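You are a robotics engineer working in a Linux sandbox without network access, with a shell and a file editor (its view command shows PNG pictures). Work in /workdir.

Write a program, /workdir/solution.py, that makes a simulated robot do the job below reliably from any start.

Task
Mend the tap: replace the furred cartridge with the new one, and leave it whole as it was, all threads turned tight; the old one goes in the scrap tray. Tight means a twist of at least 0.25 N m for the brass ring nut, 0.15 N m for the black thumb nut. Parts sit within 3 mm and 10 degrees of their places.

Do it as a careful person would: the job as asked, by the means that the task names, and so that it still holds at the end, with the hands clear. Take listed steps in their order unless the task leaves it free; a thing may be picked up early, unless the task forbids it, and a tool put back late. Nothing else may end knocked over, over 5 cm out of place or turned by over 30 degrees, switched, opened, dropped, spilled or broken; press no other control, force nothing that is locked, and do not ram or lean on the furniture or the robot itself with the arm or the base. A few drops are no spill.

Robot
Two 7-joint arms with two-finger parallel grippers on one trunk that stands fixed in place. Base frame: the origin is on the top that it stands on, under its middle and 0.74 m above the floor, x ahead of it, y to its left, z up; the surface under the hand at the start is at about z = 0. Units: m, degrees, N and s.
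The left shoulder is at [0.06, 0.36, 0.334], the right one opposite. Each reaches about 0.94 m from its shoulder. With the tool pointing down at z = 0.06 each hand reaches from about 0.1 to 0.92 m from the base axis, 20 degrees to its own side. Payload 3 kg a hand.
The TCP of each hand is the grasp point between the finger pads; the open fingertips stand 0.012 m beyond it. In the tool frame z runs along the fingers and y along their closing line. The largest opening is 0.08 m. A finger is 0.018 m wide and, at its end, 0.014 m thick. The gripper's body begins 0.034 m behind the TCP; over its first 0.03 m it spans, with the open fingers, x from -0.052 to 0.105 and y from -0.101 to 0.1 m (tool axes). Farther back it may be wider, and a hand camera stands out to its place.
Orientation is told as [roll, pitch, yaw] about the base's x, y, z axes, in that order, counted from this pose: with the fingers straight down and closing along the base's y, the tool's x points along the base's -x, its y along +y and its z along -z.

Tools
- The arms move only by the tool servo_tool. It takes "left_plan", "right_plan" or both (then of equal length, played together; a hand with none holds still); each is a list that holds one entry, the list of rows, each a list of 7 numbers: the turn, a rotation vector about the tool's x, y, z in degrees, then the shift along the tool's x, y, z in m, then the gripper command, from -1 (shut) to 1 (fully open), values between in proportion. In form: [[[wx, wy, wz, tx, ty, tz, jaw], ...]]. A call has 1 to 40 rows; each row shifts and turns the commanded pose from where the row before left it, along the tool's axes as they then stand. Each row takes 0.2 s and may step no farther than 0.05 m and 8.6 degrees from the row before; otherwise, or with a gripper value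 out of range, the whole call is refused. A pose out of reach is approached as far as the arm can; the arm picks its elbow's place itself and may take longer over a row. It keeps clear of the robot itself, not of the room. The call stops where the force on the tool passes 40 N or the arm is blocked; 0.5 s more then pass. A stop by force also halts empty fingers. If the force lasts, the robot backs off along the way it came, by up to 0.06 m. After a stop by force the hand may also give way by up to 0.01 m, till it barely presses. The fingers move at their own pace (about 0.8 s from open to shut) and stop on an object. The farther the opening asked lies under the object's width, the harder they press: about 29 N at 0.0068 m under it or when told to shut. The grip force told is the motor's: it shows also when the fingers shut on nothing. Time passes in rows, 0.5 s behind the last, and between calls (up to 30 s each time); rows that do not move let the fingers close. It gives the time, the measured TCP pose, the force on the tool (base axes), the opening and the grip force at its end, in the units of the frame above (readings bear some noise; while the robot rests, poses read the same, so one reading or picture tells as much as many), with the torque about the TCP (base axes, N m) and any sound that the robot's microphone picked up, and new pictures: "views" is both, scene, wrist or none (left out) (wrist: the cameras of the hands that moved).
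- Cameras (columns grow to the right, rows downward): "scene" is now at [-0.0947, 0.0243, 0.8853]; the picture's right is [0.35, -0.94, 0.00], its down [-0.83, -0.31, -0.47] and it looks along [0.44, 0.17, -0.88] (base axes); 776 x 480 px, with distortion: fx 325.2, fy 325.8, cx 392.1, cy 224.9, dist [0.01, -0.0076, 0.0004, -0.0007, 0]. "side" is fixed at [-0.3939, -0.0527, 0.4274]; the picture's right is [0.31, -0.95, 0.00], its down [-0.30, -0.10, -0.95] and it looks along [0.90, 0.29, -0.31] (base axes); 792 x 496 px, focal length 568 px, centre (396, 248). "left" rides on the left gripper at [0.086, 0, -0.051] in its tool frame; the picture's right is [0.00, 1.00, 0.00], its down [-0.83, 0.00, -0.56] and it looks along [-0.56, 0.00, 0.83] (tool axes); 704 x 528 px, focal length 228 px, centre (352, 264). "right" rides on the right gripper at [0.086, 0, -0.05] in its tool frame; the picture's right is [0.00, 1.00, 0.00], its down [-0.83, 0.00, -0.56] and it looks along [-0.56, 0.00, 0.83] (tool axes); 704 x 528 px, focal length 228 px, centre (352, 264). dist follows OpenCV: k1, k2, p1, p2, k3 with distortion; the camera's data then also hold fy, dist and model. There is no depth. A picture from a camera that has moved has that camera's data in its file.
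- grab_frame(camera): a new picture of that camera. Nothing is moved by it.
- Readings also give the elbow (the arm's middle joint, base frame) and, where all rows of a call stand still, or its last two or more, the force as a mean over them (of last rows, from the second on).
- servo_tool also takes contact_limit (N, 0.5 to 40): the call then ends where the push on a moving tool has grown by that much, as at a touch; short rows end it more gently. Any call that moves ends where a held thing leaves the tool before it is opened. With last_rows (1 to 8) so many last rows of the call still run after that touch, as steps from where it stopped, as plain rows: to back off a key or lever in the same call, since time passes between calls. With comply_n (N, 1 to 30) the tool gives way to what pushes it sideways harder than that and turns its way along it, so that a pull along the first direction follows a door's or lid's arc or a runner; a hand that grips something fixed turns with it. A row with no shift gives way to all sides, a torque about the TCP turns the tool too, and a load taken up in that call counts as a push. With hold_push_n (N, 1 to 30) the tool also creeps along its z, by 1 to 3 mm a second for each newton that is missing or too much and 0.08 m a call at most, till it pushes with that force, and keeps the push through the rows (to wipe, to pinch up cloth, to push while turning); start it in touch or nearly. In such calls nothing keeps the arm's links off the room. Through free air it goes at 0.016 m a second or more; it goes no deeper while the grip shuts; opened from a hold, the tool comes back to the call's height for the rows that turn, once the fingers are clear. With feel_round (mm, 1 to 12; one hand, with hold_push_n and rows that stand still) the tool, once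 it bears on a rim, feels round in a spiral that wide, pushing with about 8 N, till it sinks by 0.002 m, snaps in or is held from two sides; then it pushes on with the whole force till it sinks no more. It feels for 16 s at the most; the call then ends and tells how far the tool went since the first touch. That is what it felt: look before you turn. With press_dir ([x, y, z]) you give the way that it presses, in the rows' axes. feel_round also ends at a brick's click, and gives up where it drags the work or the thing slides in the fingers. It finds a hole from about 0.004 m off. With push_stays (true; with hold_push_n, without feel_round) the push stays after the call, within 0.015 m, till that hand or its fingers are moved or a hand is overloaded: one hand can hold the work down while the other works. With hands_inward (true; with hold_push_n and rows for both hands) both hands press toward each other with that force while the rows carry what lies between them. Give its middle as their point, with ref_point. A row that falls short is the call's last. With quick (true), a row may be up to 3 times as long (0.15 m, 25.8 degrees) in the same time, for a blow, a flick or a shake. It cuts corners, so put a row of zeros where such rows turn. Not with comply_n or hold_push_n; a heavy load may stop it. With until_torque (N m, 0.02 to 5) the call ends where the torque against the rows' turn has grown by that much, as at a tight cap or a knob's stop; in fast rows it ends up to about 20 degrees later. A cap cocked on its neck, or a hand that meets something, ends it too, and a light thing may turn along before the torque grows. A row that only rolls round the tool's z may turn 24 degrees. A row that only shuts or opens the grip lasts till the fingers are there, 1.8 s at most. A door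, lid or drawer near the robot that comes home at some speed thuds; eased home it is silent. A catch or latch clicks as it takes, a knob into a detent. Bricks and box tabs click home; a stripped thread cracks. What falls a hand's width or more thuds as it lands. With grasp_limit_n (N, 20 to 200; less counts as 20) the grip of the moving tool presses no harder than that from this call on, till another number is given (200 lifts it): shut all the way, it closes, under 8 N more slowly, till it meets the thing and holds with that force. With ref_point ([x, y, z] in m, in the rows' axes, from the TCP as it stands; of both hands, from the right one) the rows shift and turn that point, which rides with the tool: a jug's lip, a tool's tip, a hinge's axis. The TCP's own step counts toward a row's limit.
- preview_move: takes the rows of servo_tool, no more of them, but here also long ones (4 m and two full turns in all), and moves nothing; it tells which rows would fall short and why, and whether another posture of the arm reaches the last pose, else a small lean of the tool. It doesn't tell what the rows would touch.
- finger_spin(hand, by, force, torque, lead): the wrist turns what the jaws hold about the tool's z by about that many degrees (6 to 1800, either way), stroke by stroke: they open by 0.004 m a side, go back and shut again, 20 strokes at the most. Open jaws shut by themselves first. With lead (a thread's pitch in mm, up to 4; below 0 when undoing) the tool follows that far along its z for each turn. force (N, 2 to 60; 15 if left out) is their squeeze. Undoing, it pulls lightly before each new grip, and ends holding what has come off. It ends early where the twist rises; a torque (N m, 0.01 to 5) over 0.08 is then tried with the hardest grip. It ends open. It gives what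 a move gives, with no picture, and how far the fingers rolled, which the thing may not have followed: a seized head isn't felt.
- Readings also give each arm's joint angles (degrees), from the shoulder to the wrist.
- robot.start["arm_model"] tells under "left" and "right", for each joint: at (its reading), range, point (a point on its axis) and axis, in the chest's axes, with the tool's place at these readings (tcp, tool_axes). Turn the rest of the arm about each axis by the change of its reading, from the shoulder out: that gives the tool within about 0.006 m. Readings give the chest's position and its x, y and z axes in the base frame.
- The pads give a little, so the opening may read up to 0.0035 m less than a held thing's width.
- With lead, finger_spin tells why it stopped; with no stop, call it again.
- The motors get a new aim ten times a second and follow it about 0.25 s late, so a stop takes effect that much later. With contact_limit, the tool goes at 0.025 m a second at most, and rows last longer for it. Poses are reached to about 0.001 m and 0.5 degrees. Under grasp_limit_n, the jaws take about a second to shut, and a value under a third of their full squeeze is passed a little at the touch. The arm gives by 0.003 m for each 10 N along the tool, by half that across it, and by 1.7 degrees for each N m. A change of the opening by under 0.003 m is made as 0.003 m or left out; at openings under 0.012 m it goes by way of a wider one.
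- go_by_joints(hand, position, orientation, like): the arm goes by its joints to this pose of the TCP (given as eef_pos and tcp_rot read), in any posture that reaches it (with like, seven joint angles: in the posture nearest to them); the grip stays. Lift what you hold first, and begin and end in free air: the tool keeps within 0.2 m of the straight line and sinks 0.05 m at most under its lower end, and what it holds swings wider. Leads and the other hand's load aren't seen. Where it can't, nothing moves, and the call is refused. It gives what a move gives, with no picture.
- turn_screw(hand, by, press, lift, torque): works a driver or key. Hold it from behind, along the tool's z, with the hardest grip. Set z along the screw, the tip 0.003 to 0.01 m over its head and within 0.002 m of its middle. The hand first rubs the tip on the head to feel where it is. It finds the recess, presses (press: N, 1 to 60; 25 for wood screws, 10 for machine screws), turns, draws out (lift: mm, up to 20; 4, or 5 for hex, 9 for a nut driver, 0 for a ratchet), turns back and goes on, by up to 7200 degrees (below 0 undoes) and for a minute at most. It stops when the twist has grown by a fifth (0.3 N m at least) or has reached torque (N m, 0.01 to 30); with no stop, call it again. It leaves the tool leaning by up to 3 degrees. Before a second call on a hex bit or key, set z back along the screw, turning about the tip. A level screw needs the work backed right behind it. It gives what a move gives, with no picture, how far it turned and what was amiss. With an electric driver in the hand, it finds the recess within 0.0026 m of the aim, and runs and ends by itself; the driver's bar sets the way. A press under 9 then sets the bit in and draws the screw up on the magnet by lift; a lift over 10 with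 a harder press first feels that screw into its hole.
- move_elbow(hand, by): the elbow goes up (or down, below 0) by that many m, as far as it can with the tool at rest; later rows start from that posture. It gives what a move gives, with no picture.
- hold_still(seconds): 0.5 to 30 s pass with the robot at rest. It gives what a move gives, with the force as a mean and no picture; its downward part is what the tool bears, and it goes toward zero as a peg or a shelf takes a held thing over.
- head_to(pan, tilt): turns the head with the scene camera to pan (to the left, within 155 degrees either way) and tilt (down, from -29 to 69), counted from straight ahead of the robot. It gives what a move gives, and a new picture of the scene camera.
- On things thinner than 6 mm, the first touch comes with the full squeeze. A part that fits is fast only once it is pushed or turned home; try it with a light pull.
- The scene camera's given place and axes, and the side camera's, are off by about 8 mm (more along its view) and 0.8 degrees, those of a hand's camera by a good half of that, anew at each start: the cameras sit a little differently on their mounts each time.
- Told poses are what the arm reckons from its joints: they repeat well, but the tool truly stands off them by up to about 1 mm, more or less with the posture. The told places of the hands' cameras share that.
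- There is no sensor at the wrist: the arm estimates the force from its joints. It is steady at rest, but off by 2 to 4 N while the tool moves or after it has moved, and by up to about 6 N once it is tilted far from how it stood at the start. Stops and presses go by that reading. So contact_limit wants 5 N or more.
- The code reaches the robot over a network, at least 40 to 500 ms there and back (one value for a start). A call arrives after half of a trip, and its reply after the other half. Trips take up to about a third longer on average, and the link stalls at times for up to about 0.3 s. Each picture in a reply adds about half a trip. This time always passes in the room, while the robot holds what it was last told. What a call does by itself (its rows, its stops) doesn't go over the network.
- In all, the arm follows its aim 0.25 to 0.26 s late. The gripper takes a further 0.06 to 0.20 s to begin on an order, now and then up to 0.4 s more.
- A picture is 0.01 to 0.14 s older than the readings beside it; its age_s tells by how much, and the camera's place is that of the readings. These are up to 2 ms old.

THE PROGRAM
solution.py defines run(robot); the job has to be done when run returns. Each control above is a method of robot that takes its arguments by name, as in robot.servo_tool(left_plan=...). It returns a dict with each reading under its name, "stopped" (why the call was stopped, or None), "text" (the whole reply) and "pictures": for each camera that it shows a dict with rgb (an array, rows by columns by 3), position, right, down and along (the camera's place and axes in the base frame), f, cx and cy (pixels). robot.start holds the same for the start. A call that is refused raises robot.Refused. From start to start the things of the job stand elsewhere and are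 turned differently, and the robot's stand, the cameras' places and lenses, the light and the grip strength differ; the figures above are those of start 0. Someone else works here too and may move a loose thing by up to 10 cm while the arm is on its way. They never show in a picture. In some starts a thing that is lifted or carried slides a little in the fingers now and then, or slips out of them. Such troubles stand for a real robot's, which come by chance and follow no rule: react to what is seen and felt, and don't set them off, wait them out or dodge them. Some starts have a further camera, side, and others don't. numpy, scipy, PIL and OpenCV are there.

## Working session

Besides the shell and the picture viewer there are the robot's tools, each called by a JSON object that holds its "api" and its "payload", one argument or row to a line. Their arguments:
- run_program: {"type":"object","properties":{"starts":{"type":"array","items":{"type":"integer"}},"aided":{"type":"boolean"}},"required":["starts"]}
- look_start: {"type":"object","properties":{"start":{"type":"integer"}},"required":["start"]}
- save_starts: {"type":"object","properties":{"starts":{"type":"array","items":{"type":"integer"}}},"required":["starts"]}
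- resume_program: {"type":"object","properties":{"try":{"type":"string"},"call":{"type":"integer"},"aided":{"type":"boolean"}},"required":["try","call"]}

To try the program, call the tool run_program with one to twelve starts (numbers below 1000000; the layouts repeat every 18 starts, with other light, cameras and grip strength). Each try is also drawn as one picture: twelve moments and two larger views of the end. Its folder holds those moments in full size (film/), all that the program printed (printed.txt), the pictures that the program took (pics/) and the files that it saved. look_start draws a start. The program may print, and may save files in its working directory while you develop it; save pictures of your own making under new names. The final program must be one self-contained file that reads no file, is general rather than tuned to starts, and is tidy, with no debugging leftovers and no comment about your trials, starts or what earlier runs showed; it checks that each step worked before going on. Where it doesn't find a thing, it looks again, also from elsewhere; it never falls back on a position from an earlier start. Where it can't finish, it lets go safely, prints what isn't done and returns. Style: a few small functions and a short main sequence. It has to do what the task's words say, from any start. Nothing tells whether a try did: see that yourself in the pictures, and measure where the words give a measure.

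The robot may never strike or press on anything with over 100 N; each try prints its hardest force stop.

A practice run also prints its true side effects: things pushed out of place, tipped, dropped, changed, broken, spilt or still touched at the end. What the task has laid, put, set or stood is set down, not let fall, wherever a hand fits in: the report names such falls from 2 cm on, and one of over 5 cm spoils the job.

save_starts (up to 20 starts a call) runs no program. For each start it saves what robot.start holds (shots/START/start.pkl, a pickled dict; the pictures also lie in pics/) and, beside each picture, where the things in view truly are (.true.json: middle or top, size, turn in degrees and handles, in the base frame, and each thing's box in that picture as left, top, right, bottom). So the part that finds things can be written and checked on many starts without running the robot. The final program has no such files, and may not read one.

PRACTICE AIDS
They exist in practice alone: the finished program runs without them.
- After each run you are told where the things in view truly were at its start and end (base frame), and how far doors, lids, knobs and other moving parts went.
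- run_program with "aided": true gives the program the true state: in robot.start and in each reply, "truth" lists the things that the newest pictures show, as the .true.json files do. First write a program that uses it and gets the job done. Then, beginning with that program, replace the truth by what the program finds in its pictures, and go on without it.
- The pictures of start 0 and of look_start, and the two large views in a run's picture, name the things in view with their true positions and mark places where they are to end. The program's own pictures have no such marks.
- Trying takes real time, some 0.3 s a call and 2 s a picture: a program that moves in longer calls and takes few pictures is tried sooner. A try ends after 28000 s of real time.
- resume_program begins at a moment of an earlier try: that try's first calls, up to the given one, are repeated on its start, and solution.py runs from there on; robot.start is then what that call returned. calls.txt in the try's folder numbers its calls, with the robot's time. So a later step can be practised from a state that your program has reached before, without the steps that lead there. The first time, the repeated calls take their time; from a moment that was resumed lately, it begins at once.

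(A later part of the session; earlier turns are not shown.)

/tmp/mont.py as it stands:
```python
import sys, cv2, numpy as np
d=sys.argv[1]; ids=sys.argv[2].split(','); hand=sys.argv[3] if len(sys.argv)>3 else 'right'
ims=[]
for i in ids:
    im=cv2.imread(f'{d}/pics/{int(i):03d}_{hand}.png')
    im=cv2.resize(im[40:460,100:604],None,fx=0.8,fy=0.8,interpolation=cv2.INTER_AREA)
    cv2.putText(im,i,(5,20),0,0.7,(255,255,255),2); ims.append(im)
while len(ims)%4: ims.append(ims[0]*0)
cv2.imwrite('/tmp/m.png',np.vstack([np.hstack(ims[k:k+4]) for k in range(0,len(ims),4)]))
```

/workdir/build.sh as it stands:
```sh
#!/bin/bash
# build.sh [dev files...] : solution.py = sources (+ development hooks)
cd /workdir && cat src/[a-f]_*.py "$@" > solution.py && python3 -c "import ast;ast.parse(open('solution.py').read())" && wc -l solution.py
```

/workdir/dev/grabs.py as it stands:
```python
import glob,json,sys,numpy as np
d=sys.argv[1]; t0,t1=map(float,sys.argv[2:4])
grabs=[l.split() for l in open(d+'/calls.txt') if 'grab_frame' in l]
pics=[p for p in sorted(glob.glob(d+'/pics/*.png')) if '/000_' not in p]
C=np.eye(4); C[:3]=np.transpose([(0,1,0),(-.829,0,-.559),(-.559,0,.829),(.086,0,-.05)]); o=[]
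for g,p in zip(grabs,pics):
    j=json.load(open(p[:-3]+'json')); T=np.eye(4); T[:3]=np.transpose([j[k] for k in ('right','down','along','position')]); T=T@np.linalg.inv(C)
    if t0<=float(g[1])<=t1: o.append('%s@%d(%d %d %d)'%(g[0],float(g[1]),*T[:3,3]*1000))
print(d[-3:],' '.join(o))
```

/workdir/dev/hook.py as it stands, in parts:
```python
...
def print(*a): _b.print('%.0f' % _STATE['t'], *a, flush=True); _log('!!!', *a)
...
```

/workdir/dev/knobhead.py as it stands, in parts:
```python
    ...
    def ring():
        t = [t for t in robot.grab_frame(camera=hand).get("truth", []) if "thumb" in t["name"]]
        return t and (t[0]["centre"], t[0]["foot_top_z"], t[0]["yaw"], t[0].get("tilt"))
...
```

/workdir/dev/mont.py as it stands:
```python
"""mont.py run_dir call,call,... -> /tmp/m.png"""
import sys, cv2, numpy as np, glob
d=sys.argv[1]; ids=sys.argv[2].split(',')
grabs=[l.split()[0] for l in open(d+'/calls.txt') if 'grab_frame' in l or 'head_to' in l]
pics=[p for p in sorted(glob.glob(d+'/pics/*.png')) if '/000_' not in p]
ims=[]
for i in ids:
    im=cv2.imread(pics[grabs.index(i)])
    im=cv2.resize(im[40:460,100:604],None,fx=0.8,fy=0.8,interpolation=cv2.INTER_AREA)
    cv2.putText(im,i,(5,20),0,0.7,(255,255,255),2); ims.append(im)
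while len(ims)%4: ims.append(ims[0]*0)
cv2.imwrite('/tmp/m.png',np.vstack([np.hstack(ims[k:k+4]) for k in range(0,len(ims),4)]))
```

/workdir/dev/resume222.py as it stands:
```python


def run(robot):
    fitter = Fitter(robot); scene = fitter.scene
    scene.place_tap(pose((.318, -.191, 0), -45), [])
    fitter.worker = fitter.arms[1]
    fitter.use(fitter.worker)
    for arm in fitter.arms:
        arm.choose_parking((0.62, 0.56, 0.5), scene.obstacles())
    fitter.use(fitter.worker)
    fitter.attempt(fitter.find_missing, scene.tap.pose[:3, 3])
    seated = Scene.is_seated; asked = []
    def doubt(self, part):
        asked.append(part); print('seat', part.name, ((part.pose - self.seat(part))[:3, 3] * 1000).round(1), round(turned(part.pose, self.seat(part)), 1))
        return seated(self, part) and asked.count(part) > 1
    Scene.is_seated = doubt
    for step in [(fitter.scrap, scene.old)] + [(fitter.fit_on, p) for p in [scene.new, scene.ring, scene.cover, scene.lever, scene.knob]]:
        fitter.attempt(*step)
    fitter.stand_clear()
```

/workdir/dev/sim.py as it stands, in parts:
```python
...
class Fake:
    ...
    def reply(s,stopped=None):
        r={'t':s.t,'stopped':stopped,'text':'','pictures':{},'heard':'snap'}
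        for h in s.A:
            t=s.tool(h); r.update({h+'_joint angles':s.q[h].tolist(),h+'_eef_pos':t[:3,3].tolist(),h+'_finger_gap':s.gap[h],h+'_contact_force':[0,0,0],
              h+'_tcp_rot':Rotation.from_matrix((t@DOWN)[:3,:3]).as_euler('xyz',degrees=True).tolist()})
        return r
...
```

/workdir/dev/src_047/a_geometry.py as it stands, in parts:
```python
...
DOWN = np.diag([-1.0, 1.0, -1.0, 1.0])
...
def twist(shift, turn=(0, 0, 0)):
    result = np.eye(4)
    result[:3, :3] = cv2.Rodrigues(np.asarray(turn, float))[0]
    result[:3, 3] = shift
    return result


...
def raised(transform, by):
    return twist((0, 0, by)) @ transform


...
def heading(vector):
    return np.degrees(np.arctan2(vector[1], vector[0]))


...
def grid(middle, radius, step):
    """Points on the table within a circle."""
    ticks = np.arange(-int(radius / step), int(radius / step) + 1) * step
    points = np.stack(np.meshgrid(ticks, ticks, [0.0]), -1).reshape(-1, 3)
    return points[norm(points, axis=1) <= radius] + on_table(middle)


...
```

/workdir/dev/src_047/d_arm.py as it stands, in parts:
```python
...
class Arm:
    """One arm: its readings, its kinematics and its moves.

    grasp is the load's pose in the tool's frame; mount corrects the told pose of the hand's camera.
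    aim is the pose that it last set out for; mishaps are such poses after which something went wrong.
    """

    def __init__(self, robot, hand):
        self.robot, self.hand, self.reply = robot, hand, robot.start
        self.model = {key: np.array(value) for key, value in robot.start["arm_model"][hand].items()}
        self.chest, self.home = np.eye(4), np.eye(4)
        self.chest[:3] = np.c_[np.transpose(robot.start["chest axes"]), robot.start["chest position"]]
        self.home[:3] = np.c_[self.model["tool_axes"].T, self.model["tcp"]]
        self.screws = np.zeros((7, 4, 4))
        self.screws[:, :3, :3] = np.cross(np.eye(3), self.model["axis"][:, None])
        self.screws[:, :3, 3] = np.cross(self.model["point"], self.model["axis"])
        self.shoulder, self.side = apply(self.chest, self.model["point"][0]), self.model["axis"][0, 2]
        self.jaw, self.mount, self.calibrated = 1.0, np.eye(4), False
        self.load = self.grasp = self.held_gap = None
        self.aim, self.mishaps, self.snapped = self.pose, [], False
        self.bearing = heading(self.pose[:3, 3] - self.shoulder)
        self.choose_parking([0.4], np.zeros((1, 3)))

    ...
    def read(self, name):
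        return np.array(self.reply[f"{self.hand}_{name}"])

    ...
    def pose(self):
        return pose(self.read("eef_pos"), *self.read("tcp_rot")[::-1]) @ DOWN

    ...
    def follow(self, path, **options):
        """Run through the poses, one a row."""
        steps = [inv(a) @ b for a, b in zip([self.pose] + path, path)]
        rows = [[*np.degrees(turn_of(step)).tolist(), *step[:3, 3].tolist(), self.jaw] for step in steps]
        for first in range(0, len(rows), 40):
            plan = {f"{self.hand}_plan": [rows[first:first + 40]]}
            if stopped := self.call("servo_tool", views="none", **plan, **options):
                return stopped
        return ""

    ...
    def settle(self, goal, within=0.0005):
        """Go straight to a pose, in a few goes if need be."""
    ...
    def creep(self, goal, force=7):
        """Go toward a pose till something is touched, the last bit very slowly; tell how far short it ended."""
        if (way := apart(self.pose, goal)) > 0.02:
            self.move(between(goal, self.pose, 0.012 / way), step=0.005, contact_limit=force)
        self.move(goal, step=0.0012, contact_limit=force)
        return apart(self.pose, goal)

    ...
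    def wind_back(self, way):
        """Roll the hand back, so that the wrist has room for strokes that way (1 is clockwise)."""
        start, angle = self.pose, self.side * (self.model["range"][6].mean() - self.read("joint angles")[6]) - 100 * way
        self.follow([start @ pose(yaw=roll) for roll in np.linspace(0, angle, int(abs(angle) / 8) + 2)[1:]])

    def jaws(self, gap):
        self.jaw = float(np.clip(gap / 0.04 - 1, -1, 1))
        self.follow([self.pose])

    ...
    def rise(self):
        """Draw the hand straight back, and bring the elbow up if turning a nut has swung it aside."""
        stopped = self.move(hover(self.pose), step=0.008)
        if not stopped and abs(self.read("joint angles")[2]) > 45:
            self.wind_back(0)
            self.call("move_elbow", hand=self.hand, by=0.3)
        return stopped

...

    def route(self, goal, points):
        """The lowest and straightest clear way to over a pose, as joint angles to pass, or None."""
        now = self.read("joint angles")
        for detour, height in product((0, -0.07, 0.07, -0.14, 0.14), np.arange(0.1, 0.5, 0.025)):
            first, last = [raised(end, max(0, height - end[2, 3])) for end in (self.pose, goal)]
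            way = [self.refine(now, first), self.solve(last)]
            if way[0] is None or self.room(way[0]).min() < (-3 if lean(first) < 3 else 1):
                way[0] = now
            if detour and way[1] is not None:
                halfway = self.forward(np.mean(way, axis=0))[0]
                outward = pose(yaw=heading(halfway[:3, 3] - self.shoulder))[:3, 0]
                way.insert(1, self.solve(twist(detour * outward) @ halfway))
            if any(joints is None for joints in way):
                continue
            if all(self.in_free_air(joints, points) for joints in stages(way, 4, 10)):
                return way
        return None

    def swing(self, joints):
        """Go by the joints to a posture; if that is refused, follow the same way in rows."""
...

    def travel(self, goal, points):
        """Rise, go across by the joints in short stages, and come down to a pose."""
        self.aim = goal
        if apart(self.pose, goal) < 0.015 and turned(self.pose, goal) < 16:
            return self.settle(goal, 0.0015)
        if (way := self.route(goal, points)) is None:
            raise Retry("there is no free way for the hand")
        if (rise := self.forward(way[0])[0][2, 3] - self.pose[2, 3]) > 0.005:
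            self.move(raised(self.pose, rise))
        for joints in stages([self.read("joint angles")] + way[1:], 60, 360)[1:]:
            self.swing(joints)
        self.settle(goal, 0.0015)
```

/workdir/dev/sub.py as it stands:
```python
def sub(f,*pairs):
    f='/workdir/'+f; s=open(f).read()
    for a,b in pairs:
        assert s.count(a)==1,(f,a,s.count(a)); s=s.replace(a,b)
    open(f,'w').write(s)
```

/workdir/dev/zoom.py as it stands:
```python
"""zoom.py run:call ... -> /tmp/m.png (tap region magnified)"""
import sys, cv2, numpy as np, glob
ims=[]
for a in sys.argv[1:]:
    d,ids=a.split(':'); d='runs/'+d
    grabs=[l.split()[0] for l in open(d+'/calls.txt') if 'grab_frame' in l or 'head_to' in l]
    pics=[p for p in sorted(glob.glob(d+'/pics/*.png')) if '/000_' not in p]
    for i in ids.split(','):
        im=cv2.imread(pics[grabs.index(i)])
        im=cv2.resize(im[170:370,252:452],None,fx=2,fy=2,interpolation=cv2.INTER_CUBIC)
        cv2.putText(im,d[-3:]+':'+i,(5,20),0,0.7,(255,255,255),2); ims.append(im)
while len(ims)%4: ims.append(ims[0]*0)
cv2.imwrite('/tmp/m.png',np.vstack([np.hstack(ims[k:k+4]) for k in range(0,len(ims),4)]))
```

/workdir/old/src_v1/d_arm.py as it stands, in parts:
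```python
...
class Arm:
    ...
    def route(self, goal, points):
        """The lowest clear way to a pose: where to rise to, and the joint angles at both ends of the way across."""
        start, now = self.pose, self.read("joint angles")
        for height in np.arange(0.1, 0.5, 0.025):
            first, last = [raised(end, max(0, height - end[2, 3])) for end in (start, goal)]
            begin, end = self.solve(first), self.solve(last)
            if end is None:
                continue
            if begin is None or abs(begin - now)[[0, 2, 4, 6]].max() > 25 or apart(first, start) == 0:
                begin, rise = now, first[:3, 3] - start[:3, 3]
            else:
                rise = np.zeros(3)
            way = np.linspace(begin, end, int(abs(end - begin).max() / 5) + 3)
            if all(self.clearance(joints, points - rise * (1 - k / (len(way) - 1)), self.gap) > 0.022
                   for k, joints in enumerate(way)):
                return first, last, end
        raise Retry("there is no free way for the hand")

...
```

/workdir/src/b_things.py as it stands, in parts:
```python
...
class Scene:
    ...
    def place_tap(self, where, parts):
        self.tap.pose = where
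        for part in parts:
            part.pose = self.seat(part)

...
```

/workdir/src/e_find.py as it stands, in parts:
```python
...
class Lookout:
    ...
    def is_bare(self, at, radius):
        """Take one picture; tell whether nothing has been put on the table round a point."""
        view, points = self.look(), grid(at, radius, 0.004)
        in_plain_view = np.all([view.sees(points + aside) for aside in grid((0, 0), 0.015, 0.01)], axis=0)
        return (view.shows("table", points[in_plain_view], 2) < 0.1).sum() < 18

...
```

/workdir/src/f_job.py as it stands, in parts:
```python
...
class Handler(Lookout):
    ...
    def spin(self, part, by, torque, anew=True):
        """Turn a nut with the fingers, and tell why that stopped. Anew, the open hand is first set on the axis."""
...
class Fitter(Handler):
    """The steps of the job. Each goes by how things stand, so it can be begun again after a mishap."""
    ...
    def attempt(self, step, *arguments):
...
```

```bash
cd /workdir && grep -l "no free way" runs/0[34]*/printed.txt | tr '\n' ' '; cat > /tmp/e.py <<'EOF'
exec(open('/workdir/dev/sub.py').read())
sub('src/e_find.py',
('''for aside in grid((0, 0), 0.015, 0.01)], axis=0)''','''for aside in product((-0.01, 0, 0.01), repeat=3)], axis=0)'''))
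sub('src/d_arm.py',
('''    aim is the pose that it last set out for; mishaps are such poses after which something went wrong.
''','''    aim is the pose that it last set out for; trail lists those it reached, and mishaps those where things went wrong.
'''),
('''        self.aim, self.mishaps, self.snapped = self.pose, [], False
''','''        self.aim, self.trail, self.mishaps, self.snapped = self.pose, [], [], False
'''),
('''    def route(self, goal, points):
        """The lowest and straightest clear way to over a pose, as joint angles to pass, or None."""
        now = self.read("joint angles")
''','''    def route(self, goal, points, origin=None):
        """The lowest and straightest clear way to over a pose, as joint angles to pass, or None."""
        start, now = origin or (self.pose, self.read("joint angles"))
'''),
('''for end in (self.pose, goal)]''','''for end in (start, goal)]'''),
('''    def travel(self, goal, points):
''','''    def back_out(self, goal, points):
        """Return to an earlier stop from which there is a way to a pose; tell that way, or None."""
        for stop, joints in self.trail[:-20:-1]:
            if self.route(goal, points, (stop, joints)) and self.route(stop, points):
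                self.travel(stop, points)
                self.aim = goal
                return self.route(goal, points)
        return None

    def travel(self, goal, points):
'''),
('''        if (way := self.route(goal, points)) is None:
''','''        if (way := self.route(goal, points) or self.back_out(goal, points)) is None:
'''),
('''            self.swing(joints)
        self.settle(goal, 0.0015)
''','''            self.swing(joints)
        self.settle(goal, 0.0015)
        self.trail.append((goal, self.read("joint angles")))
'''))
sub('dev/resume222.py',
('''    fitter.attempt(fitter.find_missing, scene.tap.pose[:3, 3])
''','''    scene.tray.pose = pose((.495, -.382, 0), -45); scene.knob.pose = pose((.257, -.046, 0)); scene.cover.pose = pose((.197, .015, 0), -18)
    scene.ring.pose = pose((.458, -.646, 0)); scene.new.pose = pose((.1646, -.0715, 0), 124); scene.lever.pose = pose((.395, -.552, 0), -105) @ twist(-.0305 * X)
    fitter.attempt(fitter.find_missing, scene.tap.pose[:3, 3])
'''))
EOF
python /tmp/e.py; ./build.sh dev/hook.py dev/resume222.py; awk 'length>120' src/*.py
```

```text
runs/049_start222/printed.txt 1644 solution.py
```

{"api": "resume_program", "payload": {
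  "try": "046_start222",
  "call": 162
}}

```text
start 222: the program ran to its end; ended at 1259 s after 290 calls; force stops 0; side effects: none; picture: runs/050_start222/film.png
truly, at the start (base frame, m): cartridge middle [0.166, -0.071, 0.04], turned 124.0 degrees; mixer lever middle [0.34, -0.212, 0.139], turned -45.0 degrees; chrome cover middle [0.318, -0.191, 0.112], turned -45.0 degrees; black thumb nut middle [0.318, -0.191, 0.158], turned -45.0 degrees; mixer scrap top [0.495, -0.382, 0.004], turned -45.0 degrees; leaflet middle [0.582, -0.022, 0.133], turned -26.0 degrees; scrap tray middle [0.495, -0.382, 0.015], turned -45.0 degrees
truly, at the end (base frame, m): cartridge middle [0.317, -0.192, 0.117], turned -46.0 degrees; mixer lever middle [0.34, -0.213, 0.139], turned -46.0 degrees; chrome cover middle [0.318, -0.191, 0.112], turned -53.0 degrees; black thumb nut middle [0.318, -0.191, 0.158], turned 110.0 degrees; furred cartridge middle [0.496, -0.382, 0.044], turned -90.0 degrees; mixer scrap top [0.495, -0.382, 0.004], turned -45.0 degrees; leaflet middle [0.582, -0.022, 0.133], turned -26.0 degrees; scrap tray middle [0.495, -0.382, 0.015], turned -45.0 degrees
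757 seat new cartridge [0.  0.  2.2] 0.8
768 seat new cartridge [ 0.  0. -0.] 0.6
916 seat brass ring nut [ 0.   0.  -1.3] 0.0
927 seat brass ring nut [ 0.   0.  -0.8] 0.0
950 Trying again: the chrome cover slipped.
1043 seat chrome cover [0.  0.  0.6] 0.0
1054 seat chrome cover [ 0.   0.  -0.1] 0.0
1086 seat mixer lever [ 0.   0.  -0.7] 0.9
1097 seat mixer lever [ 0.   0.  -0.1] 0.9
1242 seat black thumb nut [ 0.   0.  -1.7] 0.0
1253 seat black thumb nut [ 0.   0.  -0.6] 0.0
```

```bash
cd /workdir && ./build.sh && awk 'length>120' solution.py | wc -l && cp -r src dev/src_051 && cp solution.py dev/solution_051.py
```

```text
1552 solution.py
0
```

{"api": "run_program", "payload": {
  "starts": [244,245,246,247,248,249,250,251,252,253,254,255]
}}

```text
start 244: the program ran to its end; ended at 1024 s after 339 calls; force stops 0; side effects: none; picture: runs/051_start244/film.png
truly, at the start (base frame, m): cartridge middle [0.22, -0.266, 0.04], turned -53.0 degrees; mixer lever middle [0.34, -0.212, 0.139], turned -45.0 degrees; chrome cover middle [0.318, -0.191, 0.112], turned -45.0 degrees; black thumb nut middle [0.318, -0.191, 0.158], turned -45.0 degrees; mixer scrap top [0.495, -0.382, 0.004], turned -45.0 degrees; leaflet middle [0.592, -0.084, 0.133], turned -27.0 degrees; scrap tray middle [0.495, -0.382, 0.015], turned -45.0 degrees
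truly, at the end (base frame, m): cartridge middle [0.317, -0.192, 0.117], turned -44.0 degrees; mixer lever middle [0.34, -0.212, 0.139], turned -44.0 degrees; chrome cover middle [0.318, -0.191, 0.112], turned -45.0 degrees; black thumb nut middle [0.318, -0.191, 0.158], turned 22.0 degrees; furred cartridge middle [0.495, -0.381, 0.044], turned -73.0 degrees; mixer scrap top [0.495, -0.382, 0.004], turned -45.0 degrees; leaflet middle [0.592, -0.084, 0.133], turned -27.0 degrees; scrap tray middle [0.495, -0.382, 0.015], turned -45.0 degrees
The tap is mended.

start 245: the program ran to its end; ended at 1011 s after 304 calls; force stops 0; side effects: none; picture: runs/051_start245/film.png
truly, at the start (base frame, m): cartridge middle [0.51, 0.407, 0.04], turned 29.0 degrees; mixer lever middle [0.353, 0.226, 0.139], turned -135.0 degrees; chrome cover middle [0.375, 0.247, 0.112], turned -135.0 degrees; black thumb nut middle [0.375, 0.247, 0.158], turned -135.0 degrees; mixer scrap top [0.184, 0.071, 0.004], turned -135.0 degrees; leaflet middle [0.606, 0.057, 0.133], turned -140.0 degrees
truly, at the end (base frame, m): cartridge middle [0.374, 0.248, 0.117], turned -136.0 degrees; mixer lever middle [0.353, 0.226, 0.139], turned -136.0 degrees; chrome cover middle [0.375, 0.247, 0.112], turned -135.0 degrees; black thumb nut middle [0.375, 0.247, 0.158], turned -47.0 degrees; furred cartridge middle [0.184, 0.071, 0.044], turned 179.0 degrees; mixer scrap top [0.184, 0.071, 0.004], turned -135.0 degrees; leaflet middle [0.606, 0.057, 0.133], turned -140.0 degrees; scrap tray middle [0.184, 0.071, 0.015], turned -135.0 degrees
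The tap is mended.

start 246: the program ran to its end; ended at 1072 s after 361 calls; force stops 0; side effects: none; picture: runs/051_start246/film.png
truly, at the start (base frame, m): cartridge middle [0.433, 0.151, 0.04], turned -156.0 degrees; mixer lever middle [0.353, 0.226, 0.139], turned -135.0 degrees; chrome cover middle [0.375, 0.247, 0.112], turned -135.0 degrees; black thumb nut middle [0.375, 0.247, 0.158], turned -135.0 degrees; mixer scrap top [0.184, 0.071, 0.004], turned -135.0 degrees; leaflet middle [0.676, 0.07, 0.133], turned -136.0 degrees
truly, at the end (base frame, m): cartridge middle [0.374, 0.248, 0.117], turned -136.0 degrees; mixer lever middle [0.353, 0.226, 0.139], turned -136.0 degrees; chrome cover middle [0.375, 0.247, 0.112], turned -137.0 degrees; black thumb nut middle [0.375, 0.247, 0.158], turned -45.0 degrees; furred cartridge middle [0.184, 0.071, 0.044], turned 180.0 degrees; mixer scrap top [0.184, 0.071, 0.004], turned -135.0 degrees; scrap tray middle [0.184, 0.071, 0.015], turned -135.0 degrees; leaflet middle [0.676, 0.07, 0.133], turned -136.0 degrees
Trying again: the chrome cover slipped.
The tap is mended.

start 247: the program ran to its end; ended at 965 s after 328 calls; force stops 0; side effects: none; picture: runs/051_start247/film.png
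truly, at the start (base frame, m): cartridge middle [0.084, -0.163, 0.04], turned 69.0 degrees; mixer lever middle [0.34, -0.212, 0.139], turned -45.0 degrees; chrome cover middle [0.318, -0.191, 0.112], turned -45.0 degrees; black thumb nut middle [0.318, -0.191, 0.158], turned -45.0 degrees; mixer scrap top [0.495, -0.382, 0.004], turned -45.0 degrees; leaflet middle [0.566, -0.01, 0.133], turned -61.0 degrees; scrap tray middle [0.495, -0.382, 0.015], turned -45.0 degrees
truly, at the end (base frame, m): cartridge middle [0.317, -0.192, 0.117], turned -45.0 degrees; mixer lever middle [0.34, -0.212, 0.139], turned -45.0 degrees; chrome cover middle [0.318, -0.191, 0.112], turned -45.0 degrees; black thumb nut middle [0.318, -0.191, 0.158], turned 4.0 degrees; furred cartridge middle [0.495, -0.381, 0.044], turned -72.0 degrees; mixer scrap top [0.495, -0.382, 0.004], turned -45.0 degrees; leaflet middle [0.566, -0.01, 0.133], turned -61.0 degrees; scrap tray middle [0.495, -0.382, 0.015], turned -45.0 degrees
The tap is mended.

start 248: the program ran to its end; ended at 1068 s after 350 calls; force stops 0; side effects: none; picture: runs/051_start248/film.png
truly, at the start (base frame, m): cartridge middle [0.447, 0.387, 0.04], turned -95.0 degrees; mixer lever middle [0.353, 0.226, 0.139], turned -135.0 degrees; chrome cover middle [0.375, 0.247, 0.112], turned -135.0 degrees; black thumb nut middle [0.375, 0.247, 0.158], turned -135.0 degrees; mixer scrap top [0.184, 0.071, 0.004], turned -135.0 degrees; leaflet middle [0.581, 0.06, 0.133], turned -123.0 degrees
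truly, at the end (base frame, m): cartridge middle [0.374, 0.248, 0.117], turned -135.0 degrees; mixer lever middle [0.353, 0.226, 0.139], turned -136.0 degrees; chrome cover middle [0.375, 0.247, 0.112], turned -135.0 degrees; black thumb nut middle [0.375, 0.247, 0.158], turned -74.0 degrees; furred cartridge middle [0.185, 0.07, 0.044], turned -179.0 degrees; mixer scrap top [0.184, 0.071, 0.004], turned -135.0 degrees; leaflet middle [0.581, 0.06, 0.133], turned -123.0 degrees; scrap tray middle [0.184, 0.071, 0.015], turned -135.0 degrees
Trying again: the mixer lever slipped.
Trying again: the jaws did not get what they were to take.
Trying again: the mixer lever is not where it was.
The tap is mended.

start 249: the program ran to its end; ended at 1049 s after 344 calls; force stops 0; side effects: none; picture: runs/051_start249/film.png
truly, at the start (base frame, m): cartridge middle [0.15, -0.081, 0.04], turned 14.0 degrees; mixer lever middle [0.34, -0.212, 0.139], turned -45.0 degrees; chrome cover middle [0.318, -0.191, 0.112], turned -45.0 degrees; black thumb nut middle [0.318, -0.191, 0.158], turned -45.0 degrees; mixer scrap top [0.495, -0.382, 0.004], turned -45.0 degrees; leaflet middle [0.625, -0.032, 0.133], turned -35.0 degrees; scrap tray middle [0.495, -0.382, 0.015], turned -45.0 degrees
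truly, at the end (base frame, m): cartridge middle [0.317, -0.192, 0.117], turned -45.0 degrees; mixer lever middle [0.34, -0.213, 0.139], turned -45.0 degrees; chrome cover middle [0.318, -0.191, 0.112], turned -47.0 degrees; black thumb nut middle [0.318, -0.191, 0.158], turned 92.0 degrees; furred cartridge middle [0.496, -0.382, 0.044], turned -73.0 degrees; mixer scrap top [0.495, -0.382, 0.004], turned -45.0 degrees; scrap tray middle [0.495, -0.382, 0.015], turned -45.0 degrees; leaflet middle [0.625, -0.032, 0.133], turned -35.0 degrees
The tap is mended.

start 250: the program ran to its end; ended at 994 s after 328 calls; force stops 0; side effects: none; picture: runs/051_start250/film.png
truly, at the start (base frame, m): cartridge middle [0.341, 0.376, 0.04], turned 54.0 degrees; mixer lever middle [0.318, 0.19, 0.139], turned -135.0 degrees; chrome cover middle [0.339, 0.212, 0.112], turned -135.0 degrees; black thumb nut middle [0.339, 0.212, 0.158], turned -135.0 degrees; mixer scrap top [0.148, 0.035, 0.004], turned -135.0 degrees; leaflet middle [0.539, 0.08, 0.133], turned -148.0 degrees
truly, at the end (base frame, m): cartridge middle [0.339, 0.213, 0.117], turned -135.0 degrees; mixer lever middle [0.318, 0.19, 0.139], turned -135.0 degrees; chrome cover middle [0.339, 0.212, 0.112], turned -134.0 degrees; black thumb nut middle [0.339, 0.212, 0.158], turned -44.0 degrees; furred cartridge middle [0.148, 0.034, 0.044], turned 144.0 degrees; mixer scrap top [0.148, 0.035, 0.004], turned -135.0 degrees; leaflet middle [0.539, 0.08, 0.133], turned -148.0 degrees; scrap tray middle [0.148, 0.035, 0.015], turned -135.0 degrees
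The tap is mended.

start 251: the program ran to its end; ended at 924 s after 323 calls; force stops 0; side effects: none; picture: runs/051_start251/film.png
truly, at the start (base frame, m): cartridge middle [0.559, 0.327, 0.04], turned 173.0 degrees; mixer lever middle [0.318, 0.19, 0.139], turned -135.0 degrees; chrome cover middle [0.339, 0.212, 0.112], turned -135.0 degrees; black thumb nut middle [0.339, 0.212, 0.158], turned -135.0 degrees; mixer scrap top [0.148, 0.035, 0.004], turned -135.0 degrees; leaflet middle [0.592, -0.053, 0.133], turned -134.0 degrees
truly, at the end (base frame, m): cartridge middle [0.339, 0.213, 0.117], turned -135.0 degrees; mixer lever middle [0.318, 0.19, 0.139], turned -135.0 degrees; chrome cover middle [0.339, 0.212, 0.112], turned -135.0 degrees; black thumb nut middle [0.339, 0.212, 0.158], turned -40.0 degrees; furred cartridge middle [0.148, 0.034, 0.044], turned 144.0 degrees; mixer scrap top [0.149, 0.035, 0.004], turned -135.0 degrees; scrap tray middle [0.149, 0.035, 0.015], turned -135.0 degrees; leaflet middle [0.592, -0.053, 0.133], turned -134.0 degrees
The tap is mended.

start 252: the program ran to its end; ended at 1189 s after 379 calls; force stops 0; side effects: none; picture: runs/051_start252/film.png
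truly, at the start (base frame, m): cartridge middle [0.409, 0.372, 0.04], turned 160.0 degrees; mixer lever middle [0.353, 0.226, 0.139], turned -135.0 degrees; chrome cover middle [0.375, 0.247, 0.112], turned -135.0 degrees; black thumb nut middle [0.375, 0.247, 0.158], turned -135.0 degrees; mixer scrap top [0.184, 0.071, 0.004], turned -135.0 degrees; leaflet middle [0.581, 0.045, 0.133], turned -122.0 degrees
truly, at the end (base frame, m): cartridge middle [0.374, 0.248, 0.117], turned -135.0 degrees; mixer lever middle [0.353, 0.225, 0.139], turned -135.0 degrees; chrome cover middle [0.375, 0.247, 0.112], turned 124.0 degrees; black thumb nut middle [0.375, 0.247, 0.158], turned -47.0 degrees; furred cartridge middle [0.183, 0.071, 0.044], turned 180.0 degrees; mixer scrap top [0.184, 0.071, 0.004], turned -135.0 degrees; leaflet middle [0.581, 0.045, 0.133], turned -122.0 degrees; scrap tray middle [0.184, 0.071, 0.015], turned -135.0 degrees
Trying again: the chrome cover slipped.
The tap is mended.

start 253: the program ran to its end; ended at 970 s after 313 calls; force stops 0; side effects: none; picture: runs/051_start253/film.png
truly, at the start (base frame, m): cartridge middle [0.425, 0.401, 0.04], turned 69.0 degrees; mixer lever middle [0.353, 0.226, 0.139], turned -135.0 degrees; chrome cover middle [0.375, 0.247, 0.112], turned -135.0 degrees; black thumb nut middle [0.375, 0.247, 0.158], turned -135.0 degrees; mixer scrap top [0.184, 0.071, 0.004], turned -135.0 degrees; leaflet middle [0.588, 0.072, 0.133], turned -152.0 degrees
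truly, at the end (base frame, m): cartridge middle [0.374, 0.248, 0.117], turned -135.0 degrees; mixer lever middle [0.353, 0.225, 0.139], turned -135.0 degrees; chrome cover middle [0.375, 0.247, 0.112], turned -135.0 degrees; black thumb nut middle [0.375, 0.247, 0.158], turned -71.0 degrees; furred cartridge middle [0.185, 0.07, 0.044], turned -180.0 degrees; mixer scrap top [0.184, 0.071, 0.004], turned -135.0 degrees; leaflet middle [0.588, 0.072, 0.133], turned -152.0 degrees; scrap tray middle [0.184, 0.071, 0.015], turned -135.0 degrees
The tap is mended.

start 254: the program ran to its end; ended at 922 s after 321 calls; force stops 0; side effects: none; picture: runs/051_start254/film.png
truly, at the start (base frame, m): cartridge middle [0.474, 0.271, 0.04], turned 94.0 degrees; mixer lever middle [0.353, 0.226, 0.139], turned -135.0 degrees; chrome cover middle [0.375, 0.247, 0.112], turned -135.0 degrees; black thumb nut middle [0.375, 0.247, 0.158], turned -135.0 degrees; mixer scrap top [0.184, 0.071, 0.004], turned -135.0 degrees; leaflet middle [0.607, -0.009, 0.133], turned -132.0 degrees
truly, at the end (base frame, m): cartridge middle [0.374, 0.248, 0.117], turned -135.0 degrees; mixer lever middle [0.353, 0.225, 0.139], turned -135.0 degrees; chrome cover middle [0.375, 0.247, 0.112], turned -135.0 degrees; black thumb nut middle [0.375, 0.247, 0.158], turned -46.0 degrees; furred cartridge middle [0.184, 0.07, 0.044], turned 180.0 degrees; mixer scrap top [0.184, 0.071, 0.004], turned -135.0 degrees; scrap tray middle [0.184, 0.071, 0.015], turned -135.0 degrees; leaflet middle [0.607, -0.009, 0.133], turned -132.0 degrees
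The tap is mended.

start 255: the program ran to its end; ended at 3540 s after 736 calls; force stops 0; side effects: none; picture: runs/051_start255/film.png
truly, at the start (base frame, m): cartridge middle [0.423, -0.129, 0.04], turned -19.0 degrees; mixer lever middle [0.34, -0.212, 0.139], turned -45.0 degrees; chrome cover middle [0.318, -0.191, 0.112], turned -45.0 degrees; black thumb nut middle [0.318, -0.191, 0.158], turned -45.0 degrees; mixer scrap top [0.495, -0.382, 0.004], turned -45.0 degrees; leaflet middle [0.632, -0.051, 0.133], turned -52.0 degrees; scrap tray middle [0.495, -0.382, 0.015], turned -45.0 degrees
truly, at the end (base frame, m): cartridge middle [0.317, -0.192, 0.117], turned -45.0 degrees; mixer lever middle [0.34, -0.213, 0.139], turned -45.0 degrees; chrome cover middle [0.318, -0.191, 0.112], turned -45.0 degrees; black thumb nut middle [0.318, -0.191, 0.158], turned 134.0 degrees; mixer scrap top [0.495, -0.382, 0.004], turned -45.0 degrees; scrap tray middle [0.495, -0.382, 0.015], turned -45.0 degrees; leaflet middle [0.632, -0.051, 0.133], turned -52.0 degrees
Trying again: the brass ring nut slipped.
Trying again: the brass ring nut does not come off.
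Trying again: the brass ring nut does not come off.
Trying again: the brass ring nut does not come off.
Trying again: the brass ring nut does not come off.
Trying again: the brass ring nut does not come off.
Trying again: the brass ring nut does not come off.
Trying again: the brass ring nut does not come off.
The tap is mended.
```

```bash
cd /workdir && python dev/grabs.py runs/051_start255 250 4000; awk '{print $1,$2,$4}' runs/051_start255/calls.txt | grep finger_spin | awk '{printf "%s@%d ",$1,$2}'
```

```text
255 72@250(187 -20 105) 77@262(187 -20 103) 80@266(317 -189 200) 86@280(397 -511 104) 91@293(397 -511 105) 94@297(317 -189 201) 106@320(267 -40 118) 111@332(266 -39 118) 114@336(317 -190 201) 145@487(317 -190 341) 147@492(318 -190 340) 149@496(318 -191 340) 151@513(319 -191 227) 153@517(319 -190 227) 155@522(317 -190 227) 158@541(317 -190 201) 206@879(318 -190 201) 262@1226(319 -190 201) 315@1573(319 -190 201) 372@1909(318 -191 201) 428@2243(317 -190 200) 484@2590(318 -191 201) 542@2926(317 -189 201) 560@3017(448 -621 110) 565@3030(448 -620 110) 569@3036(317 -190 201) 578@3052(496 -380 158) 583@3064(496 -380 161) 584@3065(496 -380 161) 587@3069(423 -126 153) 599@3090(317 -190 200) 607@3109(317 -190 201) 611@3116(448 -620 110) 622@3139(317 -190 201) 652@3281(318 -190 201) 655@3285(267 -40 117) 664@3305(318 -190 201) 676@3331(317 -190 201) 679@3336(397 -511 105) 687@3353(317 -190 201) 693@3366(317 -190 201) 696@3370(186 -20 105) 706@3389(317 -190 200) 733@3533(318 -191 201)
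51@152 58@187 64@222 67@239 121@385 128@421 133@456 139@476 162@586 167@622 172@658 177@695 181@728 185@763 192@800 196@835 201@871 210@927 214@960 218@994 225@1032 230@1069 237@1106 243@1142 250@1180 257@1217 266@1272 273@1311 278@1346 282@1383 286@1416 291@1451 298@1489 305@1527 310@1564 319@1608 324@1644 331@1682 335@1716 342@1753 349@1790 353@1824 360@1862 367@1899 377@1945 384@1982 388@2018 393@2054 400@2091 405@2126 409@2160 416@2197 423@2235 432@2287 436@2323 443@2361 450@2398 457@2436 464@2473 468@2507 472@2541 479@2578 488@2626 492@2659 496@2693 503@2732 510@2770 517@2808 524@2845 531@2883 537@2919 547@2982 554@3004 629@3172 633@3200 640@3242 644@3262 649@3276 709@3413 713@3442 716@3469 723@3497 726@3515 730@3529 
```

View /workdir/runs/051_start255/film.png

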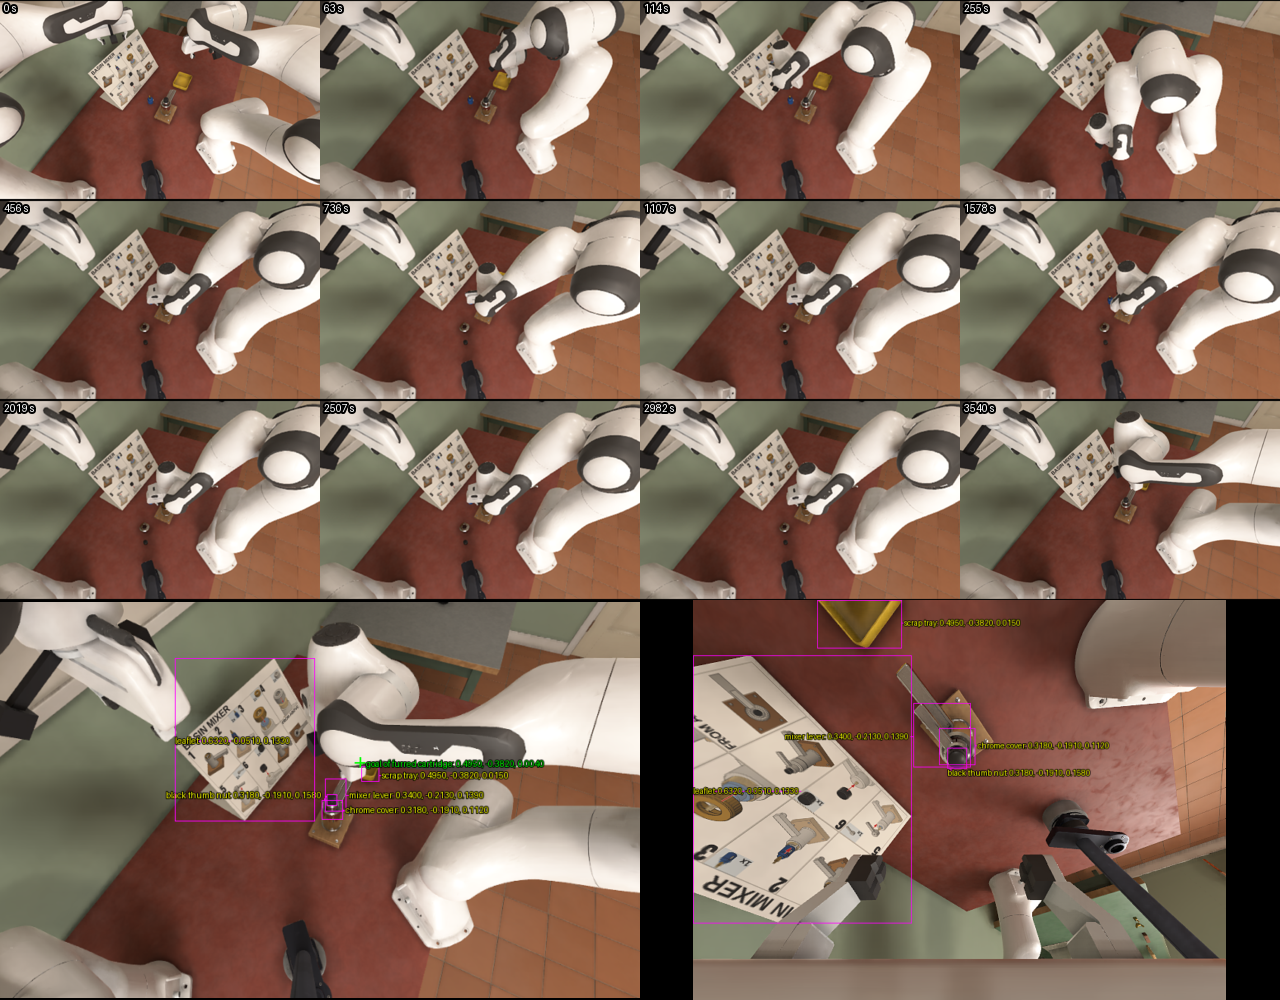

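```bash
cd /workdir && python dev/mont.py runs/051_start255 584,679,693,733 && cp /tmp/m.png /tmp/m1.png && python dev/zoom.py 051_start255:114,158,206,262,484,542,569,652 && python -c "
import cv2,numpy as np
a=cv2.imread('/tmp/m.png');b=cv2.imread('/tmp/m1.png');cv2.imwrite('/tmp/m.png',np.vstack([a,b[:,:1600]]))"; sed -n 139,168p runs/051_start255/calls.txt | tr '\n' ';' | sed 's/ s / /g; s/servo_tool/s/g'; grep -h " spin" runs/042_start194/log.txt | sed -n 5,9p | tr -s ' ' | cut -c1-230
```

```text
139 476.5 finger_spin;140 478.5 s;141 481.4 s;142 482.8 s;143 484.7 s;144 487.1 go_by_joints;145 487.5 grab_frame;146 491.7 go_by_joints;147 492.0 grab_frame;148 496.2 go_by_joints;149 496.6 grab_frame;150 512.8 go_by_joints;151 513.1 grab_frame;152 517.3 go_by_joints;153 517.7 grab_frame;154 521.9 go_by_joints;155 522.3 grab_frame;156 539.2 s;157 541.0 go_by_joints;158 541.4 grab_frame;159 545.1 s;160 548.2 s;161 550.2 s;162 586.5 finger_spin;163 587.7 s;164 593.2 s;165 594.2 s;166 595.3 s;167 622.2 finger_spin;168 623.6 s; 349 . l spin (374.6 247.5 125.4 y-135 t1) gap 72.9 F [-0.8, 2.0, -1.2] q [-17, -12, 42, 167, 20, 23, 52] ['fingers rolled: -360.0']
 385 . l spin (374.2 247.8 126.2 y-151 t0) gap 73.7 F [-1.7, 0.7, -0.2] q [-7, -11, 31, 168, 14, 22, 39] ['fingers rolled: -360.0']
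 420 . l spin (374.5 247.9 125.6 y-155 t0) gap 72.9 F [-0.8, 0.9, -0.8] q [-15, -12, 40, 167, 19, 23, 32] ['fingers rolled: -360.0']
 438 . l spin (373.8 248.6 130.9 y-62 t0) gap 48.4 F [-0.4, 0.5, -1.9] q [-29, -17, 57, 167, 33, 27, 116] it has come off its thread and is still held ['fingers rolled: -270.0']
 576 . l spin (374.4 247.7 124.4 y35 t0) gap 73.7 F [0.3, 0.6, -0.5] q [52, -11, -38, 168, -18, 23, -113] ['fingers rolled: 360.0']
```

View /tmp/m.png

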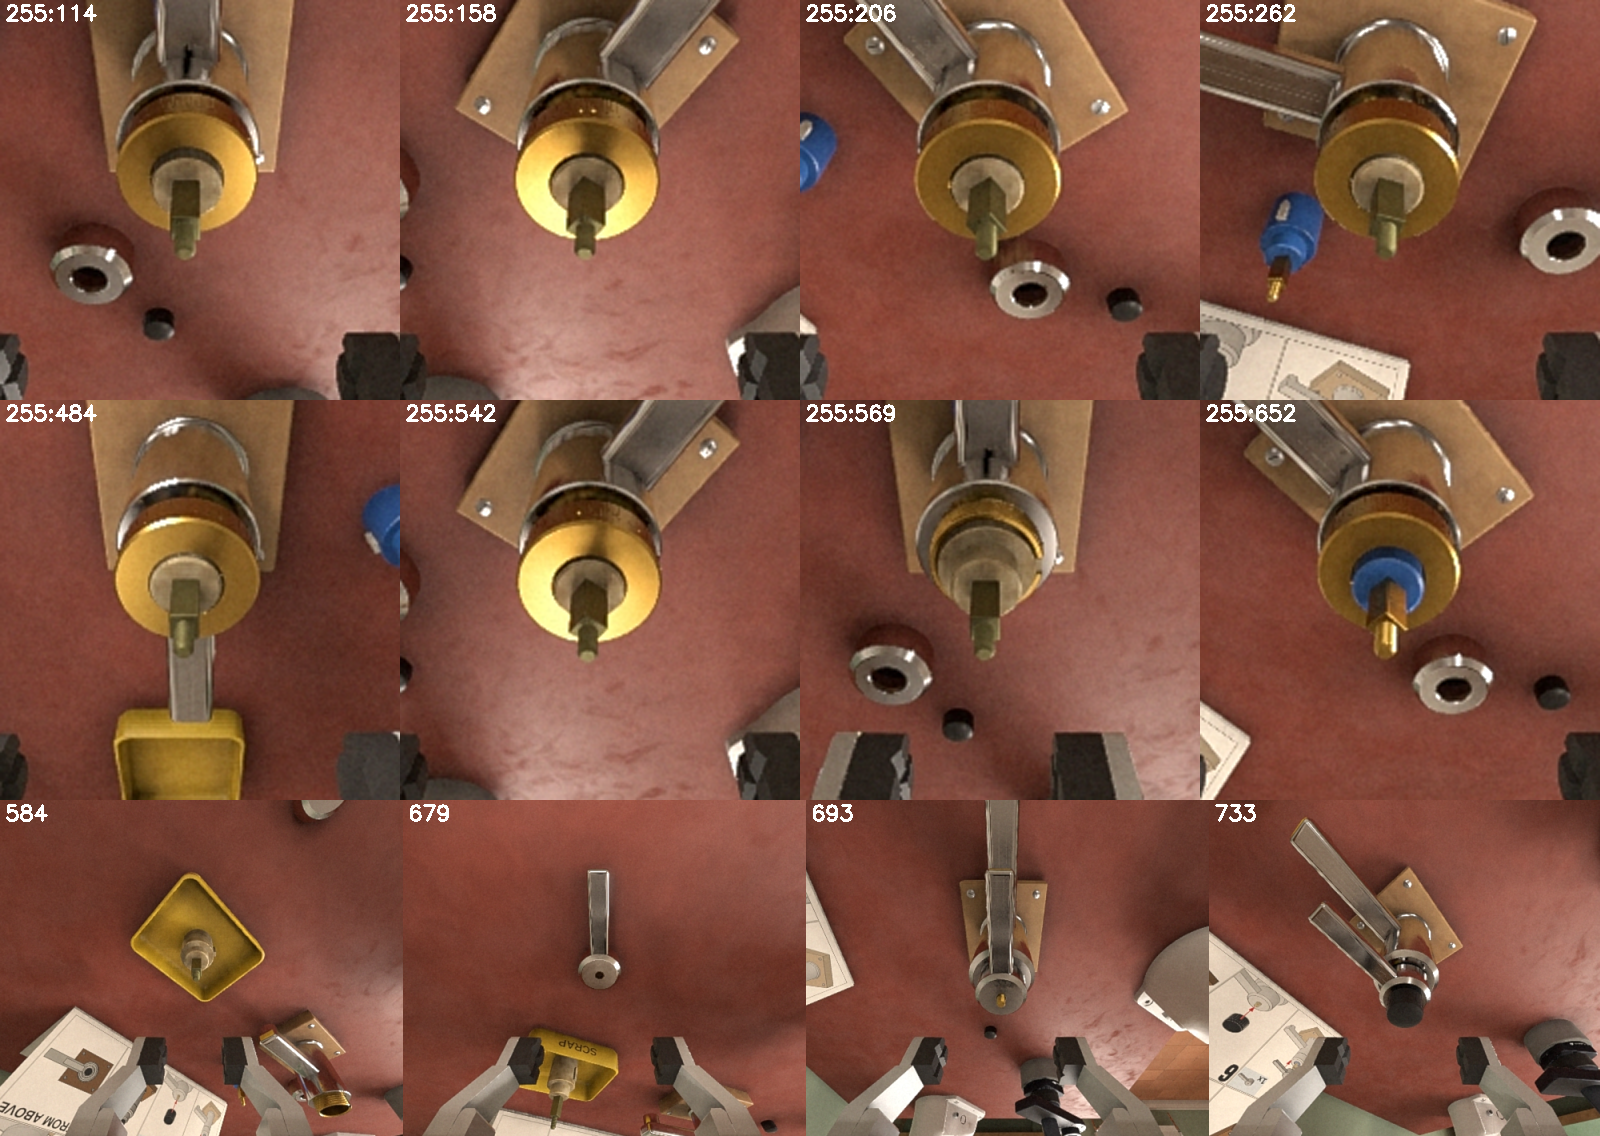

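```bash
cd /workdir && cat > dev/resume255.py <<'EOF'


def run(robot):
    fitter = Fitter(robot); scene = fitter.scene
    arm = fitter.arm = fitter.worker = fitter.arms[1]
    scene.place_tap(pose((*arm.pose[:2, 3], 0), -45), [scene.old, scene.ring])
    part = scene.ring; part.pose = raised(scene.tap.pose, arm.pose[2, 3] - part.hold)
    print('foot', part.pose[2, 3], arm.gap, arm.read('contact_force'))
    for k in range(2):
        print(fitter.spin(part, -360, 1.0, anew=k > 0)); print(arm.reply['text'][:700])
    arm.jaws(part.width + 0.012); arm.wind_back(0)
    arm.settle(pose((*scene.tap.pose[:2, 3], .126), heading(arm.pose[:3, 1]) - 90) @ DOWN)
    arm.jaws(0)
    print('short', arm.creep(raised(arm.pose, 0.008)), arm.gap)
    print(arm.rise(), arm.gap)
EOF
./build.sh dev/hook.py dev/resume255.py
```

```text
1638 solution.py
```

{"api": "resume_program", "payload": {
  "try": "051_start255",
  "call": 161
}}

```text
start 255: the program ran to its end; ended at 636 s after 17 calls; force stops 0; side effects: mixer nut is still touched; picture: runs/052_start255/film.png
truly, at the start (base frame, m): cartridge middle [0.423, -0.129, 0.04], turned -19.0 degrees; mixer lever middle [0.34, -0.212, 0.139], turned -45.0 degrees; chrome cover middle [0.318, -0.191, 0.112], turned -45.0 degrees; black thumb nut middle [0.318, -0.191, 0.158], turned -45.0 degrees; mixer scrap top [0.495, -0.382, 0.004], turned -45.0 degrees; leaflet middle [0.632, -0.051, 0.133], turned -52.0 degrees; scrap tray middle [0.495, -0.382, 0.015], turned -45.0 degrees
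truly, at the end (base frame, m): cartridge middle [0.423, -0.129, 0.04], turned -19.0 degrees; mixer lever middle [0.387, -0.54, 0.011], turned -109.0 degrees; brass ring nut middle [0.318, -0.191, 0.187], turned 22.0 degrees; chrome cover middle [0.268, -0.041, 0.014], turned -19.0 degrees; black thumb nut middle [0.188, -0.021, 0.009], turned 69.0 degrees; furred cartridge middle [0.317, -0.192, 0.118], turned -45.0 degrees; mixer scrap top [0.495, -0.382, 0.004], turned -45.0 degrees; scrap tray middle [0.495, -0.382, 0.015], turned -45.0 degrees; leaflet middle [0.632, -0.051, 0.133], turned -52.0 degrees
0 foot 0.10629999999999999 0.0488 [-0.4  1.   3.2]
582 it has come off its thread and is still held
582 t: 582.3
left_eef_pos: [0.2576, 0.0836, 0.6201]
left_tcp_rot: [-0.2, 0.0, -54.3]
left_contact_force: [-1.1, 0.0, -2.3]
left_ft_torque: [0.19, -0.03, -0.17]
left_finger_gap: 0.08
left_finger_force: 0.0
left_joint angles: [54.3, -31.9, 0.0, 106.5, 0.3, 105.4, 0.1]
left_elbow: [0.004, 0.4379, 0.6461]
right_eef_pos: [0.3187, -0.1916, 0.1326]
right_tcp_rot: [-0.3, 0.3, -98.5]
right_contact_force: [0.8, 1.1, -1.4]
right_ft_torque: [-0.22, 0.01, -0.07]
right_finger_gap: 0.0485
right_finger_force: 29.2
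right_joint angles: [71.7, -20.7, -49.1, 170.9, -34.4, 27.4, -205.7]
right_elbow: [0.1002, -0.438, 0.6491]
chest position: [-0.0001, 0.0002, 0.3339]
chest axes: [[1.0, 0.0, 0.0], [0.0, 1.0, 0.0], [0.0
621 
621 t: 620.9
left_eef_pos: [0.2576, 0.0836, 0.6201]
left_tcp_rot: [-0.2, 0.0, -54.3]
left_contact_force: [-0.6, -0.9, -1.4]
left_mean force: [-0.58, -0.83, -1.29]
left_ft_torque: [0.16, -0.08, -0.24]
left_finger_gap: 0.08
left_finger_force: 0.0
left_joint angles: [54.2, -31.9, 0.0, 106.5, 0.3, 105.4, 0.1]
left_elbow: [0.0031, 0.4378, 0.6461]
right_eef_pos: [0.3176, -0.1911, 0.1291]
right_tcp_rot: [0.0, -0.4, -179.6]
right_contact_force: [-1.1, 0.8, -0.7]
right_mean force: [-1.13, 0.8, -0.67]
right_ft_torque: [-0.17, -0.05, -0.02]
right_finger_gap: 0.073
right_finger_force: 0.2
right_joint angles: [55.9, -16.1, -28.5, 171.9, -18.8, 23.7, -134.7]
right_elbow: [0.0832, -0.3971, 0.658]
chest positio
633 short 0.008000624975587853 0.048
636  0.048
```

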